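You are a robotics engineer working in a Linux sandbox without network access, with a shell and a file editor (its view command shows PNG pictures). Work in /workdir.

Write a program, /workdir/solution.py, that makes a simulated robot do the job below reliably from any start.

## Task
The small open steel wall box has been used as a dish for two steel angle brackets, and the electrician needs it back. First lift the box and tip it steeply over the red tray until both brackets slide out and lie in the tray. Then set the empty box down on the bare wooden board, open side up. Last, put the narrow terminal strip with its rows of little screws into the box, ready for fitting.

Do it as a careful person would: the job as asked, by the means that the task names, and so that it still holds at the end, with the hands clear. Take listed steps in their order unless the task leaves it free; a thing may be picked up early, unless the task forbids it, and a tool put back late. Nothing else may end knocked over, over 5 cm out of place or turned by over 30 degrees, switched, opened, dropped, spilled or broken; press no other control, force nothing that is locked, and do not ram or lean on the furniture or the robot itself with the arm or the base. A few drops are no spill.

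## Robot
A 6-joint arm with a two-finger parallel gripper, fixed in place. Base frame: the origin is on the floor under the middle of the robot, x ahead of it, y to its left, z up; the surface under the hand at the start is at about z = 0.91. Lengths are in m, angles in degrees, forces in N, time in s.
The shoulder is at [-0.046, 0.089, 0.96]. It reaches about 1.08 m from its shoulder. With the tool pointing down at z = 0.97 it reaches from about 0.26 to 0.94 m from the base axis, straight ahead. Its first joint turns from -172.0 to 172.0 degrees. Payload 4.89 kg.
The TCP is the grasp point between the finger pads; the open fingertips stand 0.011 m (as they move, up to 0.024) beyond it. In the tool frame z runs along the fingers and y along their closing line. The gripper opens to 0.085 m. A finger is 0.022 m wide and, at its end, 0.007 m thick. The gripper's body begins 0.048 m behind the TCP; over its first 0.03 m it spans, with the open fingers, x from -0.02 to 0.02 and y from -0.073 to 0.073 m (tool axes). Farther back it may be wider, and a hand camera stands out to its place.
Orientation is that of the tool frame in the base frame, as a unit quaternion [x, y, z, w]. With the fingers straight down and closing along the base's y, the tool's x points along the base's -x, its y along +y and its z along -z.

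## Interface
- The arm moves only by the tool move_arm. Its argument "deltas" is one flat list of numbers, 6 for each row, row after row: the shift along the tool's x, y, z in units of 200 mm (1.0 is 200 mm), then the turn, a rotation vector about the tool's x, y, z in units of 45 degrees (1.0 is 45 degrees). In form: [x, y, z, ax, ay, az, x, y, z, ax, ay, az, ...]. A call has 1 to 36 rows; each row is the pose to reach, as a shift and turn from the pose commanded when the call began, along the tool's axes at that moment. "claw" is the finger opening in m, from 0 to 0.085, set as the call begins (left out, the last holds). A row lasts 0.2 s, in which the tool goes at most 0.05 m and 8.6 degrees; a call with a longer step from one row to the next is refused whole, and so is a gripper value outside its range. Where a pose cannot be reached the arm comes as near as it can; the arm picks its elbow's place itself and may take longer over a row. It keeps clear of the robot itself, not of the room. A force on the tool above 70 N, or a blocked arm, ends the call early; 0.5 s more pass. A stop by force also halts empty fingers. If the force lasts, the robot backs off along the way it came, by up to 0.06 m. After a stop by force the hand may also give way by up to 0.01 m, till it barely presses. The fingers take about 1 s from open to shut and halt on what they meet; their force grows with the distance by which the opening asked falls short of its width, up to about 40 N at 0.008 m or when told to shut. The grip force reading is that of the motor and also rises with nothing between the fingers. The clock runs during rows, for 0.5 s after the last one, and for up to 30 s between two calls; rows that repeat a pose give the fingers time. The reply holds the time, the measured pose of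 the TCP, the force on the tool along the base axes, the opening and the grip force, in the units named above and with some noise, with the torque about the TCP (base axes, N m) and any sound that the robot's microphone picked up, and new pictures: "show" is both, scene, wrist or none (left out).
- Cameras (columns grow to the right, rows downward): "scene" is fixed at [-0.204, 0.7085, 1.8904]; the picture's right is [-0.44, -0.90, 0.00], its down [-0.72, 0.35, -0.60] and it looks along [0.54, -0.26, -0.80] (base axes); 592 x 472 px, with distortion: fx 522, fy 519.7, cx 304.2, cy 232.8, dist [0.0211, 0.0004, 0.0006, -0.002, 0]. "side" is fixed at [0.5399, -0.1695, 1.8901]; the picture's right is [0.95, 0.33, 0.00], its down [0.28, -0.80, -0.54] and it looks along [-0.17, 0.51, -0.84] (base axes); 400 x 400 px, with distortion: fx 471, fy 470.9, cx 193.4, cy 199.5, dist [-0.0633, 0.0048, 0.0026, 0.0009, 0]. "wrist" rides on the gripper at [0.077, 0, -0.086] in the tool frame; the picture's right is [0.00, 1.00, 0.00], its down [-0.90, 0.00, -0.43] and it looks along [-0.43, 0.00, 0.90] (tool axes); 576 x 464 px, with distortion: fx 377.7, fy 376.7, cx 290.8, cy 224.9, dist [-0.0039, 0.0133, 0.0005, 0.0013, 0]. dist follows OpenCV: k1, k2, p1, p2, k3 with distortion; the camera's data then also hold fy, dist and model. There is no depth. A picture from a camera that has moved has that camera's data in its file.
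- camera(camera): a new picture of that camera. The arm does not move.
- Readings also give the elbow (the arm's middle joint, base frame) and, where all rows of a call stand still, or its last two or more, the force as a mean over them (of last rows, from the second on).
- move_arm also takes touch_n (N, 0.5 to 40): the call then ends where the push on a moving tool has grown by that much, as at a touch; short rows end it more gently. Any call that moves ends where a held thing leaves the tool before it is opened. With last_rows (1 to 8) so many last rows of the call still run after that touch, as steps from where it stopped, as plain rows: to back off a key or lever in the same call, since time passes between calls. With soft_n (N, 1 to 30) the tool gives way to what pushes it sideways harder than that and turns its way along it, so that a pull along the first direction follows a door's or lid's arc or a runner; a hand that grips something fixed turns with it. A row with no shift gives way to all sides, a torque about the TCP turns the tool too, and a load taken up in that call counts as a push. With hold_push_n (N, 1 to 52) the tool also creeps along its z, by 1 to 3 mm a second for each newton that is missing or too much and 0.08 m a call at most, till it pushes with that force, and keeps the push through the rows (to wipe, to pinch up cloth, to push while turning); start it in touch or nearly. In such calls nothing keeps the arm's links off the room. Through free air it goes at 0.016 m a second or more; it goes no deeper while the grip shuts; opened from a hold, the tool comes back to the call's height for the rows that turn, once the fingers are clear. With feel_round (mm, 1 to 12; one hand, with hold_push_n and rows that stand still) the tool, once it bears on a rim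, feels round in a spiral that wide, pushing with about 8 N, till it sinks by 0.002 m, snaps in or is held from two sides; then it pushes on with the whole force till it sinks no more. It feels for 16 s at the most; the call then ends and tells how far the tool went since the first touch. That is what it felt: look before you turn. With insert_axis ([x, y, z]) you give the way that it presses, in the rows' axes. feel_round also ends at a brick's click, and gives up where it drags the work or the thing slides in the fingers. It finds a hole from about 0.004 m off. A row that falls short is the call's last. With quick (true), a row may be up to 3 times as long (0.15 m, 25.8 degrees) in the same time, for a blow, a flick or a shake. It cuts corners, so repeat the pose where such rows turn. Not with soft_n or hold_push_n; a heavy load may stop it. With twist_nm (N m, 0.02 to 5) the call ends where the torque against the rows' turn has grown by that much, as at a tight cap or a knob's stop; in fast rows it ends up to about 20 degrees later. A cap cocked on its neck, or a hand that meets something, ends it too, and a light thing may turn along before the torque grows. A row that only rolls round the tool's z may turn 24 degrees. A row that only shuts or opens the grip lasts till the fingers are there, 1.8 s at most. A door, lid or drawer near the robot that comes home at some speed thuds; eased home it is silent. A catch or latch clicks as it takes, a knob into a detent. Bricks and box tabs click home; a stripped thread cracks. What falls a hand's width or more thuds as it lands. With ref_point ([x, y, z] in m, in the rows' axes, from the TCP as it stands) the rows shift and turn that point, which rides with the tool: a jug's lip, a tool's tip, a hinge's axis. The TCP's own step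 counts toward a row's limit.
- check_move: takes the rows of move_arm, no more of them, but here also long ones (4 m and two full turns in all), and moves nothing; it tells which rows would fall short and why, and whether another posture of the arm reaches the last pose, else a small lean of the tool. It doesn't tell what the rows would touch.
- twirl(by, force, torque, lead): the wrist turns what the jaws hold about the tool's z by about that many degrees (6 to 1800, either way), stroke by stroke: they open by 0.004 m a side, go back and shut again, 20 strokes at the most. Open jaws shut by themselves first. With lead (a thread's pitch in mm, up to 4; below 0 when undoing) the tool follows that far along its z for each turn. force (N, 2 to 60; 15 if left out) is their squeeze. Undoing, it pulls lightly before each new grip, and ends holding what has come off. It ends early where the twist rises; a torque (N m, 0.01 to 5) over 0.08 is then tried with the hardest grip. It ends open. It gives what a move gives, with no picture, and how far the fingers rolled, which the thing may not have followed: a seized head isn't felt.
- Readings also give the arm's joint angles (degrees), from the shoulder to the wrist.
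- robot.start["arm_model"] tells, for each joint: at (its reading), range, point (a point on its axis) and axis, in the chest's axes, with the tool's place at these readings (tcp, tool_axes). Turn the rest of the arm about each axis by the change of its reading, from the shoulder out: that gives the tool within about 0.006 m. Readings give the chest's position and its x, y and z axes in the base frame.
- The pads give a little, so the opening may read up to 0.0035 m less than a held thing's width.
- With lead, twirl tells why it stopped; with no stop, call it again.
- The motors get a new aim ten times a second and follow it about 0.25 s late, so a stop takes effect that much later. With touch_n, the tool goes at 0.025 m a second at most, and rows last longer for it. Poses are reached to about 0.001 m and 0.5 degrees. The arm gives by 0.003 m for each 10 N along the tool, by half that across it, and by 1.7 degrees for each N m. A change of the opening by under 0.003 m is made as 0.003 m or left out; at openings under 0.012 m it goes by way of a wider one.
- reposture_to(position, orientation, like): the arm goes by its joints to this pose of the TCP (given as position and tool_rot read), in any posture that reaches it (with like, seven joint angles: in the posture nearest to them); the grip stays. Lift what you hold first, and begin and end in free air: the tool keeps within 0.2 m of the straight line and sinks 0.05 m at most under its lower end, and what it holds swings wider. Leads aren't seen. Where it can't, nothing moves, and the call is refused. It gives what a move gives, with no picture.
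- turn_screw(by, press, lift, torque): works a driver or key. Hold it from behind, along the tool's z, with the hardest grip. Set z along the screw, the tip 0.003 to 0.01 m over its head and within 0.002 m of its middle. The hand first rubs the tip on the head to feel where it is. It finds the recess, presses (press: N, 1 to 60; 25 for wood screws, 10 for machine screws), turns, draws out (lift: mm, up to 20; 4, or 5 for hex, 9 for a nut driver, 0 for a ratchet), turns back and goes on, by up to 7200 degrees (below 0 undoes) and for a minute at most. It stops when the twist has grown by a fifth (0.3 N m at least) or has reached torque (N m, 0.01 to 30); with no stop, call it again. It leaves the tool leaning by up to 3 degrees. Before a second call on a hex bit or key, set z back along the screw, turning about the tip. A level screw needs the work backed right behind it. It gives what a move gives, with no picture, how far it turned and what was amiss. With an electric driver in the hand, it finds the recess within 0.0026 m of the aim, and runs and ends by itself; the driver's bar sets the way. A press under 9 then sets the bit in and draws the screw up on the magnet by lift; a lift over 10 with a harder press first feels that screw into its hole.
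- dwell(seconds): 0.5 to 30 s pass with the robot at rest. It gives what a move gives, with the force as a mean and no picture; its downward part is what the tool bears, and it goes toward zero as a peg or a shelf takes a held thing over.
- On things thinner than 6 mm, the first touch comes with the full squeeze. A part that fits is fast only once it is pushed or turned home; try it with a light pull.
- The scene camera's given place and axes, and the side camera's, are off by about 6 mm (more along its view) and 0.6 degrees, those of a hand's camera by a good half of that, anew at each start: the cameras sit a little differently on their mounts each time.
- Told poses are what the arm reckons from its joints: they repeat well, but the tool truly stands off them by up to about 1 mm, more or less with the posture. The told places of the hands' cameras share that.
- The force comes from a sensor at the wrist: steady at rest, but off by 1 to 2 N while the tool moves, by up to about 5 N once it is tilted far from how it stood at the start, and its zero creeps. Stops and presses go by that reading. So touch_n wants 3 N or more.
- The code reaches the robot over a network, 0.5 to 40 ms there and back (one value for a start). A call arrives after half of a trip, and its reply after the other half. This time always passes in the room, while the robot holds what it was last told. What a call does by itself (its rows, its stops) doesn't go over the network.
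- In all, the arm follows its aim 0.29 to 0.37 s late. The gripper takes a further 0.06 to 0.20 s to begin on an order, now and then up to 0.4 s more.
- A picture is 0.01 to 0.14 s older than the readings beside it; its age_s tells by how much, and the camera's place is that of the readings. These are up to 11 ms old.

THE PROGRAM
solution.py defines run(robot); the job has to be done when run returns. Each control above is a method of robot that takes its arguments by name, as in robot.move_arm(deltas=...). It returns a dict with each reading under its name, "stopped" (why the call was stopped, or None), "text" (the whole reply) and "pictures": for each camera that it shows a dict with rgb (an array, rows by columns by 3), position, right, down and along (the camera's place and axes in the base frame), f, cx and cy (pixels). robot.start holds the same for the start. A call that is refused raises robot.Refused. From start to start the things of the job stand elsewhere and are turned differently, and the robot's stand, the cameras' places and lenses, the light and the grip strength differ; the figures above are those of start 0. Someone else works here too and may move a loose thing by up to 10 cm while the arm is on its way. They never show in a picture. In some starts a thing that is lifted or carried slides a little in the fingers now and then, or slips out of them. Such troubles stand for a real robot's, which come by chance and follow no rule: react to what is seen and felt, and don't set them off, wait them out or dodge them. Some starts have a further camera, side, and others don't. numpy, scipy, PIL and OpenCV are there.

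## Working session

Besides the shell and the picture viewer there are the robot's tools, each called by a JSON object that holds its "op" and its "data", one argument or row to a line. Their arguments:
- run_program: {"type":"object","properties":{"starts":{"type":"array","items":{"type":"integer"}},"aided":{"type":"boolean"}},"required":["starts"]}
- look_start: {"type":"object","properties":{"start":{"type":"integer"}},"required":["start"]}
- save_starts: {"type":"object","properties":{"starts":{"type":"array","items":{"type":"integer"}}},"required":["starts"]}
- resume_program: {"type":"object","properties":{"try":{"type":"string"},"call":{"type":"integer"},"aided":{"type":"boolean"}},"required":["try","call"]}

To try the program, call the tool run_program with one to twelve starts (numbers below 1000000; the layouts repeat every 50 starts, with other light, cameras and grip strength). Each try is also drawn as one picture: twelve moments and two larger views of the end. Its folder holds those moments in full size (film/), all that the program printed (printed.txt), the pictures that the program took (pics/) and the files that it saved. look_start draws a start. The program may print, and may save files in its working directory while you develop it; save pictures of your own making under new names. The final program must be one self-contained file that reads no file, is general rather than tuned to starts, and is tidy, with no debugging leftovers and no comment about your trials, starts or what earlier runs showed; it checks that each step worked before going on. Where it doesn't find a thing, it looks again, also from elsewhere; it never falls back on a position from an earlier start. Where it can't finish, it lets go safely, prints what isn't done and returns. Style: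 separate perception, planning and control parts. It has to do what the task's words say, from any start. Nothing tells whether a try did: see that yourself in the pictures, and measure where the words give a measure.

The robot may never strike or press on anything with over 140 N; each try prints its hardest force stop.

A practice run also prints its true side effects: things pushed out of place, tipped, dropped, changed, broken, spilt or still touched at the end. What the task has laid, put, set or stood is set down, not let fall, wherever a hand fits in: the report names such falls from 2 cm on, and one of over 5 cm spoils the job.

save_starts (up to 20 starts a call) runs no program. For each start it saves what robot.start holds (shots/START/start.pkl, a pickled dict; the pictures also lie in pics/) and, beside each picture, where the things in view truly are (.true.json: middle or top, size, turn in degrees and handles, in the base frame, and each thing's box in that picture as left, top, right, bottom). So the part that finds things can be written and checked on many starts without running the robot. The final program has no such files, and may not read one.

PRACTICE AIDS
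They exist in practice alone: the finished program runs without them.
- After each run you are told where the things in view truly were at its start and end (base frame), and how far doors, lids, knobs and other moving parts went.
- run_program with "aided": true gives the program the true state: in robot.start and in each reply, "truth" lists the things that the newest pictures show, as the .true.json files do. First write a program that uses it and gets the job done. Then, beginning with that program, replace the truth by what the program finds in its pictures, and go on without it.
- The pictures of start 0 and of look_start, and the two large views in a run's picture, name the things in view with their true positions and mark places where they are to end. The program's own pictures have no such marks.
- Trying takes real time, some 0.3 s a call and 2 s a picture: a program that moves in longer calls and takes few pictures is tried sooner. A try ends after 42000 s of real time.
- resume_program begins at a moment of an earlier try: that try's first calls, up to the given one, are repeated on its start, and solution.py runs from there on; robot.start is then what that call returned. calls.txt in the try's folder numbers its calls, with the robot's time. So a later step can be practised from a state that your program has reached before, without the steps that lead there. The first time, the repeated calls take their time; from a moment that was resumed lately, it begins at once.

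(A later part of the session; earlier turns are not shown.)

```bash
cd /workdir; ls; wc -l src/*; cat build.sh; cat src/1_geometry.py src/2_perception.py
```

```text
aidjob.py
build.sh
cal.py
cal2.py
common.py
data.py
devtail.py
exp1.py
exp2.py
exp3.py
explib.py
fake.py
judge.py
kin.py
lib.py
log.json
mont.py
mounts.pkl
mounts2.pkl
ortho.py
pics
ptest.py
rl.py
runs
shots
solution.py
src
start0
t1.py
t10.py
t11.py
t12.py
t13.py
t14.py
t2.py
t3.py
t4.py
t5.py
t6.py
t7.py
t8.py
t9.py
tab.py
tplan.py
v
  224 src/1_geometry.py
  361 src/2_perception.py
  302 src/3_planning.py
  115 src/4_control.py
  265 src/5_job.py
 1267 total
#!/bin/sh
cd /workdir; cat src/1_geometry.py src/2_perception.py src/3_planning.py src/4_control.py src/5_job.py > solution.py
[ "$1" = final ] || cat devtail.py >> solution.py
python -c "import ast;ast.parse(open('solution.py').read())"
"""Tip the brackets out of the wall box into the tray, stand the box on the board and lay the strip in it.

Poses are 4 x 4 matrices in the base frame, lengths are in m and angles in degrees. A thing's frame lies in the
middle of its underside, with x along its length. The parts are geometry, perception, planning, control and the job.
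"""
import itertools

import cv2
import numpy as np
from scipy.optimize import least_squares
from scipy.spatial.transform import Rotation

# ======================================================================================================================
# Geometry
# ======================================================================================================================

COUNTER = 0.91
SIZE = {
    "box": np.array([0.132, 0.072, 0.033]),
    "tray": np.array([0.260, 0.180, 0.060]),
    "board": np.array([0.160, 0.100, 0.018]),
    "strip": np.array([0.096, 0.020, 0.016]),
    "tin": np.array([0.064, 0.064, 0.045]),
    "bracket": np.array([0.040, 0.040, 0.040]),
}
FLOOR = 0.003  # thickness of the box's and the tray's bottom
WIDE_OPEN = 0.085
X, Y, Z = 0, 1, 2


def turn(axis, angle):
    """Turn about a coordinate axis; angle may be an array."""
    angle = np.radians(angle)
    pose = np.tile(np.eye(4), np.shape(angle) + (1, 1))
    i, j = (axis + 1) % 3, (axis + 2) % 3
    pose[..., i, i] = pose[..., j, j] = np.cos(angle)
    pose[..., j, i] = np.sin(angle)
    pose[..., i, j] = -np.sin(angle)
    return pose


def shift(x=0.0, y=0.0, z=0.0):
    """Translation; the arguments may be arrays."""
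    offset = np.stack(np.broadcast_arrays(x, y, z), -1)
    pose = np.tile(np.eye(4), offset.shape[:-1] + (1, 1))
    pose[..., :3, 3] = offset
    return pose


def standing(x, y, z, yaw):
    return shift(x, y, z) @ turn(Z, yaw)


def leaning(lean):
    """Hand that points down and leans toward x, with its camera in front."""
    return turn(Y, -lean) @ turn(X, 180.0)


def inverse(pose):
    return np.linalg.inv(pose)


def apply(pose, points):
    """Points (n, 3) carried by one pose or many: (..., n, 3)."""
    return points @ np.swapaxes(pose[..., :3, :3], -1, -2) + pose[..., None, :3, 3]


def yaw_of(pose):
    return np.degrees(np.arctan2(pose[..., 1, 0], pose[..., 0, 0]))


def tilt_of(pose):
    return np.degrees(np.arccos(np.clip(pose[..., 2, 2], -1, 1)))


def bearing(point):
    return np.degrees(np.arctan2(point[..., 1], point[..., 0]))


def wrap(angle, period=360.0):
    return (angle + period / 2) % period - period / 2


def outward(pose, origin):
    """The pose of a symmetric thing, turned end for end if need be so that its x points away from origin."""
    return pose if pose[:2, 0] @ (pose[:2, 3] - origin[:2]) >= 0 else pose @ turn(Z, 180.0)


def apart(a, b):
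    """Distance and angle between poses."""
    trace = np.sum(a[..., :3, :3] * b[..., :3, :3], (-1, -2))
    return np.linalg.norm(a[..., :3, 3] - b[..., :3, 3], axis=-1), np.degrees(np.arccos(np.clip((trace - 1) / 2, -1, 1)))


def grid(*axes):
    """All combinations of the given values, as one flat array for each axis."""
    return [a.ravel().astype(float) for a in np.meshgrid(*axes, indexing="ij")]


def rectangle(length, width, height=0.0):
    """Corners of a centred rectangle, anticlockwise."""
    return np.array([(i * length / 2, j * width / 2, height) for i, j in ((1, -1), (1, 1), (-1, 1), (-1, -1))])


def corners(name):
    length, width, height = SIZE[name]
    return np.vstack([rectangle(length, width), rectangle(length, width, height)])


def along_ring(ring, step):
    """Evenly spaced points round a closed polygon."""
    sides = zip(ring, np.roll(ring, -1, 0))
    return np.vstack([np.linspace(a, b, int(np.linalg.norm(b - a) / step) + 1, endpoint=False) for a, b in sides])


def lies_within(inner, outer, name, margin=0.0):
    """Whether the origin of pose inner is over the footprint of the named thing at pose outer."""
    offset = (inverse(outer) @ inner)[..., :2, 3]
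    return np.all(np.abs(offset) <= SIZE[name][:2] / 2 - margin, -1)


def fingertip(opening):
    """How far the fingertips stand beyond the TCP."""
    return 0.024 - 0.013 * (opening / WIDE_OPEN) ** 2


def hand_balls(opening):
    """The gripper and its camera as rows of (x, y, z, radius) in the tool frame."""
    pad, tip = opening / 2, fingertip(opening)
    finger = [(x, pad + 0.0035, tip - z, 0.0037) for x in (-0.0078, 0, 0.0078) for z in np.arange(0.003, 0.036, 0.006)]
    finger += [(0, pad + 0.006, tip - z, 0.0065) for z in np.arange(0.014, 0.044, 0.007)]
    finger += [(x, pad + y, tip - 0.048, 0.0075) for x in (-0.006, 0.006) for y in (0.004, 0.015, 0.026)]
    finger += [(0, pad / 2 + 0.038, -0.058, 0.015), (0, 0.05, -0.08, 0.016), (0, 0.022, -0.072, 0.023)]
    body = [(0, 0, -0.072, 0.023), (0.082, 0, -0.097, 0.024), (0.05, 0, -0.11, 0.012)]
    body += [(0, 0, -z, 0.042) for z in (0.105, 0.135, 0.165, 0.195)]
    return np.vstack([finger, np.array(finger) * (1, -1, 1, 1), body])


class Arm:
    """Kinematics of the arm, elbow up.

    A posture is (swivel, reach, rise, pitch, swing, roll): the first joint, the first wrist joint's place in the
    arm's plane, the pitch of the link behind it and the last two joints. Straight lines between postures stay in reach.
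    """

    FLANGE = np.array([[-1.0, 0, 0, 0], [0, 0, 1, 0], [0, 1, 0, 0], [0, 0, 0, 1]])

    def __init__(self, start):
        model = start["arm_model"]
        used = [i for i, (low, high) in enumerate(model["range"]) if high > low]
        point, axis = np.array(model["point"])[used], np.array(model["axis"])[used]
        self.base = np.array(start["chest position"]) + point[0]
        self.upper = np.linalg.norm(np.cross(point[2] - point[1], axis[1]))
        self.fore = np.linalg.norm(np.cross(point[3] - point[2], axis[1]))
        self.side = (point[4] - point[0]) @ axis[1]
        self.knee = abs((point[5] - point[4]) @ axis[4])
        self.hand = abs((model["tcp"] - point[4]) @ axis[5])
        self.limits = np.array(model["range"])[used] + np.outer([3, 3, 3, 3, 3, 1], [1, -1])
        self.limits[0] = -112, 85  # keeps the arm in front of its own stand
        self.limits[2] = 9, 154  # neither stretched nor folded against the stand
        self.limits[4] = 20, 160  # away from the stretched wrist

    def posture(self, pose):
        wrist = pose[..., :3, 3] - self.hand * pose[..., :3, 2] - self.base
        out = np.sqrt(np.maximum(np.sum(wrist[..., :2] ** 2, -1) - self.side ** 2, 1e-9))
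        swivel = bearing(wrist) - np.degrees(np.arctan2(self.side, out))
        local = turn(Z, -swivel) @ pose
        swing = np.degrees(np.arccos(np.clip(local[..., 1, 2], -1, 1)))
        pitch = np.arctan2(-local[..., 0, 2], -local[..., 2, 2])
        rest = turn(X, swing) @ turn(Y, -np.degrees(pitch)) @ local @ self.FLANGE
        roll = np.degrees(np.arctan2(rest[..., 0, 2], rest[..., 0, 0]))
        reach, rise = out - self.knee * np.cos(pitch), wrist[..., 2] + self.knee * np.sin(pitch)
        return np.stack([swivel, reach, rise, np.degrees(pitch), swing, roll], -1)

    def _frames(self, posture):
        swivel, reach, rise, pitch, swing, roll = np.moveaxis(posture, -1, 0)
        plane = standing(*self.base, swivel)
        wrist = plane @ shift(reach, self.side, rise) @ turn(Y, pitch)
        tool = wrist @ shift(self.knee) @ turn(X, -swing) @ turn(Y, roll) @ self.FLANGE @ shift(z=self.hand)
        return plane, wrist, tool

    def pose(self, posture):
        return self._frames(posture)[2]

    def joints(self, posture):
        swivel, reach, rise, pitch, swing, roll = np.moveaxis(posture, -1, 0)
        cosine = (reach ** 2 + rise ** 2 - self.upper ** 2 - self.fore ** 2) / (2 * self.upper * self.fore)
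        elbow = np.arccos(np.clip(cosine, -1, 1))
        shoulder = np.arctan2(reach, rise) - np.arctan2(self.fore * np.sin(elbow), self.upper + self.fore * np.cos(elbow))
        shoulder, elbow = np.degrees(shoulder), np.degrees(elbow)
        return np.stack([swivel, shoulder, elbow, shoulder + elbow - pitch, swing, roll], -1)

    def reaches(self, pose):
        joints = self.joints(self.posture(pose))
        return np.all((joints >= self.limits[:, 0]) & (joints <= self.limits[:, 1]), -1)

    def eased(self, pose):
        """The pose, rolled by the few degrees that keep the last joint off its stop."""
        posture = self.posture(pose)
        posture[..., 5] = np.clip(posture[..., 5], self.limits[5, 0] + 0.2, self.limits[5, 1] - 0.2)
        return self.pose(posture)

    def link_balls(self, pose):
        """Centres (..., n, 3) and radii of balls that cover the links between shoulder and gripper."""
        posture = self.posture(pose)
        plane, wrist, _ = self._frames(posture)
        joints = self.joints(posture)
        upper = plane @ turn(Y, joints[..., 1])
        fore = upper @ shift(z=self.upper) @ turn(Y, joints[..., 2])
        parts = [
            (upper, np.linspace((0, self.side, 0.6 * self.upper), (0, self.side, self.upper), 4), 0.055),
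            (fore, np.linspace((0, 0.02, 0), (0, self.side + 0.015, 0), 4), 0.062),
            (fore, np.linspace((0, 0.007, 0.05), (0, 0.007, self.fore), 9), 0.046),
            (wrist, np.linspace((0, -self.side - 0.01, 0), (0, 0, 0), 5), 0.046),
            (wrist, np.linspace((-0.012, 0, 0), (self.knee + 0.012, 0, 0), 4), 0.046),
        ]
        centres = np.concatenate([apply(frame, points) for frame, points, _ in parts], -2)
        return centres, np.concatenate([np.full(len(points), radius) for _, points, radius in parts])


class Failure(Exception):
    """A step that could not be done."""


# ======================================================================================================================
# Perception
# ======================================================================================================================

LEAST_MATCH = {"tray": 0.55, "board": 0.6, "tin": 0.62, "box": 0.7, "held box": 0.45, "strip": 0.7, "held strip": 0.7}
LEAST_SHARE = {"tray": 0.65, "board": 0.65, "tin": 0.75, "box": 0.65, "strip": 0.95}  # in sight, to fix a pose
ROUGH_SHARE = {"tray": 0.4, "board": 0.5, "tin": 0.75, "box": 0.5, "strip": 0.55}  # in sight, to know where to look
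BEARERS = (("box", FLOOR), ("board", SIZE["board"][2]), ("tray", FLOOR))  # and how high over their feet they bear
PLAN_GRAIN = 0.0015


class View:
    """A picture with its camera. Reads brightness and colour at points in space; what is hidden reads as NaN."""

    def __init__(self, picture, mount_error=0.0):
        self.picture = picture
        self.axes = np.array([picture["right"], picture["down"], picture["along"]])
        self.position = np.array(picture["position"]) + mount_error
        self.focal = np.array([picture["f"], picture.get("fy", picture["f"])])
        self.centre = np.array([picture["cx"], picture["cy"]])
        self.hidden = np.zeros(picture["rgb"].shape[:2], np.uint8)
        self._layers = {}

    def project(self, points):
        local = (points - self.position) @ self.axes.T
        x, y = np.clip(np.moveaxis(local[..., :2] / np.maximum(local[..., 2:], 1e-3), -1, 0), -1.5, 1.5)
        k1, k2, p1, p2, k3 = self.picture.get("dist", np.zeros(5))
        r2 = x * x + y * y
        radial = 1 + r2 * (k1 + r2 * (k2 + r2 * k3))
        bent = x * radial + 2 * p1 * x * y + p2 * (r2 + 2 * x * x), y * radial + p1 * (r2 + 2 * y * y) + 2 * p2 * x * y
        return (np.stack(bent, -1) * self.focal + self.centre).astype(np.float32)

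    def pixels_per_metre(self, point):
        return self.focal[0] / max((point - self.position) @ self.axes[2], 0.02)

    def gaze(self, height):
        """Where the optical axis meets the level plane at that height."""
        return self.position + self.axes[2] * (height - self.position[2]) / min(self.axes[2, 2], -0.2)

    def hide(self, points):
        """Marks the outline of these points as hidden."""
        cv2.fillConvexPoly(self.hidden, cv2.convexHull(self.project(points).round().astype(np.int32)), 1)
        self._layers.clear()

    def unmasked(self):
        return View(self.picture, self.position - self.picture["position"])

    def _layer(self, channel, blur):
        blur = round(max(blur, 0.5) * 2) / 2
        if (channel, blur) not in self._layers:
            rgb = cv2.GaussianBlur(self.picture["rgb"].astype(np.float32), (0, 0), blur) + 6
            red, green, blue = cv2.split(rgb)
            ratio = {"light": red + green + blue, "red": red / green, "yellow": green / blue}[channel]
            self._layers[channel, blur] = np.where(self.hidden, np.float32("nan"), np.log(ratio))
        return self._layers[channel, blur]

    def read(self, channel, points, blur):
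        """The channel's logarithm at points (m, n, 3), blurred by about so many metres."""
        layer = self._layer(channel, blur * min(self.pixels_per_metre(points.mean((0, 1))), 4000))
        return cv2.remap(layer, self.project(points), None, cv2.INTER_LINEAR, borderValue=float("nan"))


class Pattern:
    """What a thing looks like: pairs of nearby points in its frame, the first higher in a channel than the second.

    The pairs come in groups, such as the sides of an outline. In the groups given as edges either point may be the
    higher. grain is the size of the smallest detail.
    """

    UNSEEN = 0.5  # what a hidden pair counts, between a match (1) and a blank (0)

    def __init__(self, groups, channel, contrast, grain, edges=()):
        self.high, self.low = (np.vstack([group[i] for group in (*groups, *edges)]) for i in (0, 1))
        self.group = np.concatenate([np.full(len(group[0]), i) for i, group in enumerate((*groups, *edges))])
        self.unsigned = self.group >= len(groups)
        self.channel, self.contrast, self.grain = channel, contrast, grain

    def _differences(self, view, poses, blur):
        values = view.read(self.channel, apply(poses, np.vstack([self.high, self.low])), blur * self.grain)
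        differences = np.subtract(*np.split(values, 2, -1)) / self.contrast
        return np.where(self.unsigned, np.abs(differences), differences)

    def match(self, view, pose):
        """How well the pairs in sight match, giving the worst group half the weight, and the share in sight."""
        match = np.tanh(self._differences(view, pose[None], 0.25)[0])
        seen = np.isfinite(match)
        groups = [match[seen & (self.group == i)] for i in range(self.group.max() + 1)]
        means = [values.mean() for values in groups if len(values) >= 3]
        return ((match[seen].mean() + min(means)) / 2 if means else 0.0), seen.mean()

    def _scores(self, view, poses, blur):
        differences = self._differences(view, poses, blur)
        return np.nan_to_num(np.tanh(differences) + 0.05 * np.clip(differences, -8, 8), nan=self.UNSEEN).mean(-1)

    def fit(self, view, pose_of, steps, counts):
        """The best matching parameters of pose_of: a grid of so many steps each way, then a cloud of tries that shrinks."""
        tries = np.column_stack(grid(*[np.arange(-count, count + 1) for count in counts])) * steps
        best = tries[np.argmax(self._scores(view, pose_of(*tries.T), 0.5))]
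        random, spread = np.random.default_rng(0), np.diag(np.square(steps))
        for i in range(5 * len(steps) - 5):
            offsets = random.multivariate_normal(0 * best, spread, 50 * len(steps))
            scores = self._scores(view, pose_of(*(best + offsets).T), 0.5 if i < 3 else 0.25)
            good = offsets[np.argsort(-scores)[:len(offsets) // 8]]
            best, spread = best + good.mean(0), 0.3 * spread + 0.7 * good.T @ good / len(good)
        return best

    def guesses(self, view, level, centre, extent, count):
        """Likely poses on a level plane, from a plan view of the square round centre."""
        axis = np.arange(-extent, extent, self.grain)
        x, y = np.meshgrid(centre[0] + axis, centre[1] + axis)
        plan = view.read(self.channel, np.dstack([x, y, np.full_like(x, level + self.high[:, 2].max())]), 0.3 * self.grain)
        seen = np.isfinite(plan).astype(np.float32)
        plan = np.nan_to_num(plan)
        surround = cv2.GaussianBlur(plan, (0, 0), 1.5) / (cv2.GaussianBlur(seen, (0, 0), 1.5) + 1e-6)
        relief = np.tanh(4 * (plan - surround) / self.contrast) * seen
        half = int(np.linalg.norm(self.low[:, :2], axis=1).max() / self.grain) + 4
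        yaws = np.linspace(0, 180, int(1.4 * half), endpoint=False)
        votes = np.array([cv2.filter2D(relief, -1, self._stencil(yaw, half), borderType=cv2.BORDER_CONSTANT) for yaw in yaws])
        best = votes.max(0)
        rows, columns = np.nonzero(best == cv2.dilate(best, np.ones((7, 7))))
        peaks = sorted(zip(rows, columns), key=lambda at: -best[at])[:count]
        return [standing(x[at], y[at], level, yaws[np.argmax(votes[:, at[0], at[1]])]) for at in peaks]

    def _stencil(self, yaw, half):
        stencil = np.zeros((2 * half + 1, 2 * half + 1), np.float32)
        for points, sign in ((self.high, 1), (self.low, -1)):
            column, row = (apply(turn(Z, yaw), points)[:, :2] / self.grain + half).round().astype(int).T
            np.add.at(stencil, (row, column), sign)
        return stencil


def outline(size, high, low, corner, eye=None, taper=0.0):
    """Pairs across the four top edges of a block, at these distances outside them; the ends of the edges are left out.

    With the camera's place eye, a side that faces it is taken at its foot, which gives the block's silhouette.
    taper is how far the foot stands in from the top.
    """
    groups = []
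    for axis, side in itertools.product((0, 1), (-1, 1)):
        faces = eye is not None and side * eye[axis] > size[axis] / 2 + taper * (eye[2] / size[2] - 1)
        half = np.array(size[:2]) / 2 - faces * taper
        points = np.zeros((14 if axis else 10, 3))
        points[:, 1 - axis] = np.linspace(-1, 1, len(points)) * (half[1 - axis] - corner)
        points[:, axis] = side * half[axis]
        points[:, 2] = 0 if faces else size[2]
        groups.append([points + side * offset * np.eye(3)[axis] for offset in (high, low)])
    return groups


def screw_rows(depth):
    """Pairs from the bright turrets of the strip's 2 x 10 screws to their dark middles, so far down.

    They are grouped along its length, and those that point along it form a group too, which plain lines do not match.
    """
    groups = []
    for angles, parts in (((45, 135, 225, 315), 5), ((0, 180), 1)):
        x, y, angle = grid((np.arange(10) - 4.5) * 0.00952, (-0.005, 0.005), np.radians(angles))
        middles = np.column_stack([x, y, np.full_like(x, SIZE["strip"][2])])
        turrets = middles + 0.00256 * np.column_stack([np.cos(angle), np.sin(angle), 0 * angle])
        groups += zip(np.split(turrets, parts), np.split(middles - (0, 0, depth), parts))
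    return groups


def between_points(a, b, count, high, low):
    """Pairs along the line from a to b, shifted by the vectors high and low."""
    points = np.linspace(a, b, count)
    return points + high, points + low


def mirrored(group, axis):
    return [points * (1 - 2 * np.eye(3)[axis]) for points in group]


def merged(*groups):
    return [np.vstack(points) for points in zip(*groups)]


def box_marks():
    """Pairs for the box: its bright rim over dark walls, and the bright lug at each end."""
    length, width, height = SIZE["box"]
    end, side, lug = length / 2, width / 2, height - 0.002
    along = between_points((0.004 - end, side, height), (end - 0.004, side, height), 20, (0, -0.0007, 0), (0, -0.0035, 0))
    half = merged(
        between_points((end, 0.009, height), (end, side - 0.005, height), 6, (-0.0007, 0, 0), (-0.0035, 0, 0)),
        between_points((end - 0.007, 0.006, lug), (end - 0.004, 0.006, lug), 2, (0, -0.002, 0), (0, 0.002, 0)),
        between_points((end - 0.009, 0.001, lug), (end - 0.009, 0.004, lug), 2, (0.002, 0, 0), (-0.002, 0, 0)),
    )
    across = merged(half, mirrored(half, Y))
    return [along, mirrored(along, Y), across, mirrored(across, X)]


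def finger_edges():
    """Pairs in the tool frame from the background to the dark pads of the wide open fingers."""
    pad, tip, inward = WIDE_OPEN / 2, fingertip(WIDE_OPEN), np.array([0, -0.0008, 0])
    edges = [
        between_points((-0.011, pad, tip - 0.005), (-0.011, pad, tip - 0.03), 10, inward, -inward),
        between_points((-0.006, pad, tip), (0.006, pad, tip), 8, inward, -inward),
        between_points((0.011, pad, tip - 0.0033), (0.011, pad + 0.005, tip - 0.0033), 5, (0, 0, 0.001), (0, 0, -0.001)),
    ]
    return [merged(*edges), mirrored(merged(*edges), Y)]


def finger_blocks(opening):
    """Corner points, in the tool frame, of convex blocks that cover what the hand's camera sees of the gripper."""
    pad, tip = opening / 2, fingertip(opening)
    finger = np.column_stack(grid((-0.012, 0.012), (pad - 0.001, pad + 0.011), (tip, tip - 0.04)))
    finger = np.vstack([finger, (0.008, pad + 0.017, tip - 0.008), (0.012, pad + 0.017, tip - 0.04)])
    knuckle = np.column_stack(grid((-0.018, 0.014), (pad - 0.001, 0.085), (tip - 0.036, -0.06)))
    return [block * (1, side, 1) for block in (finger, knuckle) for side in (-1, 1)]


def mount_error(picture, tool):
    """How far the hand's camera sits from its told place, in the tool frame, and how well the fingers matched."""
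    pattern, view = Pattern(finger_edges(), "light", 0.3, 0.001), View(picture)

    def pose_of(x, y, z):
        return tool @ shift(-x, -y, -z)

    error = pattern.fit(view, pose_of, np.full(3, 0.0012), (9, 9, 9))
    return error, pattern.match(view, pose_of(*error))[0]


def pattern_of(look, eye=None):
    """The pattern for one look of a thing. eye is the camera's place in the thing's frame, if known."""
    if look == "tray":
        return Pattern(outline(SIZE["tray"], -0.001, 0.007, 0.025, eye, 0.006), "red", 0.4, 0.005)
    if look == "board":
        return Pattern(outline(SIZE["board"], -0.004, 0.002, 0.01, eye), "yellow", 0.1, 0.003)
    if look == "tin":  # the yellow label on its lid
        return Pattern(outline((0.042, 0.019, SIZE["tin"][2]), -0.0015, 0.002, 0.003), "yellow", 0.15, 0.002)
    if look == "box":
        return Pattern(box_marks(), "light", 0.15, 0.002)
    if look == "held box":  # its near end is seen edge-on and is left out
        return Pattern(box_marks()[:3], "light", 0.15, 0.001, outline(SIZE["box"], -0.0003, 0.0003, 0.006)[1:])
    if look == "strip":
        return Pattern(screw_rows(0.0005), "light", 0.15, 0.0012)
    if look == "held strip":  # near enough to see down into the turrets
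        return Pattern(screw_rows(0.003), "light", 0.25, 0.0012)
    return Pattern(outline(SIZE["strip"], -0.0015, 0.0015, 0.003), "light", 0.12, 0.0015)  # the strip's plain back


def refine(view, look, guess):
    """The standing pose near the guess that fits best, how well it matches and the share of it in sight."""
    pattern = pattern_of(look, (inverse(guess) @ [*view.position, 1])[:3])
    step = 0.8 * pattern.grain
    steps = np.array([step, step, np.degrees(step / np.abs(pattern.high[:, 0]).max())])

    def pose_of(x, y, yaw):
        return guess @ standing(x, y, 0.0, yaw)

    pose = pose_of(*pattern.fit(view, pose_of, steps, (max(0.012 // step, 3), 3, 3)))
    return (pose, *pattern.match(view, pose))


def search(view, look, level, centre, extent):
    """The best match for a thing standing on the level plane, within the square round centre."""
    found = [refine(view, look, guess) for guess in pattern_of(look).guesses(view, level, centre, extent, 6)]
    return max(found, key=lambda item: item[1] * min(item[2] + 0.3, 1))


def is_still_there(view, look, pose):
    """Whether the part of a thing that is in sight agrees with its pose."""
    pattern = pattern_of(look, (inverse(pose) @ [*view.position, 1])[:3])
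    match, share = max(pattern.match(view, near) for near in pose @ shift(*grid(*[np.linspace(-0.002, 0.002, 5)] * 2)))
    return match >= LEAST_MATCH[look] and share >= 0.15


def squared(held):
    """A thing's pose in the tool frame as parallel pads make it: centred and square to them, its x pointing forward."""
    if held[0, 0] + held[2, 0] < 0:
        held = held @ turn(Z, 180.0)
    return shift(held[0, 3], 0.0, held[2, 3]) @ turn(Y, np.degrees(np.arctan2(-held[2, 0], held[0, 0]))) @ turn(X, 180.0)


def between_fingers(view, look, tool, held):
    """The pose in the tool frame of a thing that may have slid and pivoted from held, or None where it is not seen."""
    pattern = pattern_of(look)

    def pose_of(x, y, z, roll, pitch, yaw):
        return tool @ shift(x, y, z) @ turn(X, roll) @ turn(Y, pitch) @ turn(Z, yaw) @ held

    pose = pose_of(*pattern.fit(view, pose_of, np.array([0.0016, 0.0008, 0.0016, 1, 1.5, 1]), (9, 0, 9, 0, 12, 0)))
    match, share = pattern.match(view, pose)
    return inverse(tool) @ pose if match >= LEAST_MATCH[look] and share >= 0.6 else None


def floor_edges(view, pose, length, width, steepness):
    """Plan view of a container's floor, in cells of PLAN_GRAIN, that is true where the shading changes sharply."""
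    x, y = np.meshgrid(np.arange(-length / 2, length / 2, PLAN_GRAIN), np.arange(-width / 2, width / 2, PLAN_GRAIN))
    plan = view.read("light", apply(pose, np.dstack([x, y, np.full_like(x, FLOOR)])), 0.8 * PLAN_GRAIN)
    return np.nan_to_num(np.hypot(*np.gradient(plan))) > steepness


def looks_empty(view, box):
    return floor_edges(view, box, 0.1, 0.04, 0.04).mean() < 0.045


def count_brackets(view, tray):
    """How many brackets can be told apart in the tray; an outline too long for one is two."""
    edges = floor_edges(view, tray, *(SIZE["tray"][:2] - 0.024), 0.075).astype(np.uint8)
    count = 0
    for contour in cv2.findContours(edges, cv2.RETR_EXTERNAL, cv2.CHAIN_APPROX_SIMPLE)[0]:
        if cv2.contourArea(cv2.convexHull(contour)) * PLAN_GRAIN ** 2 > 0.02 ** 2:
            count += 1 + (2 * cv2.minEnclosingCircle(contour)[1] * PLAN_GRAIN > 0.08)
    return count


class Eyes:
    """Keeps the poses of the things, in a dict, up to date from pictures of the hand's camera."""

    def __init__(self, things):
        self.things = things
        self.looks = {name: name for name in LEAST_SHARE}
        self.mount_errors = []

    def view(self, picture, tool, opening):
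        """The picture with its camera's true place, measured on the wide open fingers, and with the fingers hidden."""
        if opening > WIDE_OPEN - 0.001 and len(self.mount_errors) < 7:
            error, match = mount_error(picture, tool)
            if match > 0.8:
                self.mount_errors.append(error)
        view = View(picture, tool[:3, :3] @ np.median(self.mount_errors or [np.zeros(3)], 0))
        for block in finger_blocks(opening):
            view.hide(apply(tool, block))
        return view

    def in_hand(self, view, name, tool, held):
        """The pose in the tool frame of the named thing, expected at about held, or None."""
        return between_fingers(view.unmasked(), "held " + self.looks[name], tool, held)

    def bearer(self, name, pose):
        """What a thing at this place stands on, and at which height."""
        for below, rise in {"box": BEARERS[1:], "strip": BEARERS}.get(name, ()):
            if below in self.things and lies_within(pose, self.things[below], below):
                return below, self.things[below][2, 3] + rise
        return "counter", COUNTER

    def _sightings(self, view, name):
        look = self.looks[name]
        areas = [(COUNTER, view.gaze(COUNTER), 0.33)]
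        if name in ("box", "strip") and "board" in self.things:
            areas.append((COUNTER + SIZE["board"][2], self.things["board"][:3, 3], 0.16))
        if name in self.things:
            yield refine(view, look, self.things[name])
        for area in areas:
            pose = search(view, look, *area)[0]
            sight = pose[:3, 3] - view.position
            yield refine(view, look, shift(*sight * (self.bearer(name, pose)[1] - pose[2, 3]) / sight[2]) @ pose)

    def find(self, view, name, roughly=False):
        """Looks for a thing where it was, then all over the picture; roughly, a part of it in sight will do."""
        for pose, match, share in self._sightings(view, name):
            enough = share >= (ROUGH_SHARE if roughly else LEAST_SHARE)[name]
            if enough and match >= LEAST_MATCH[self.looks[name]] and abs(pose[2, 3] - self.bearer(name, pose)[1]) < 0.002:
                self.things[name] = pose
                return True
        return False

    def confirm(self, view, name):
        return is_still_there(view, self.looks[name], self.things[name])
```

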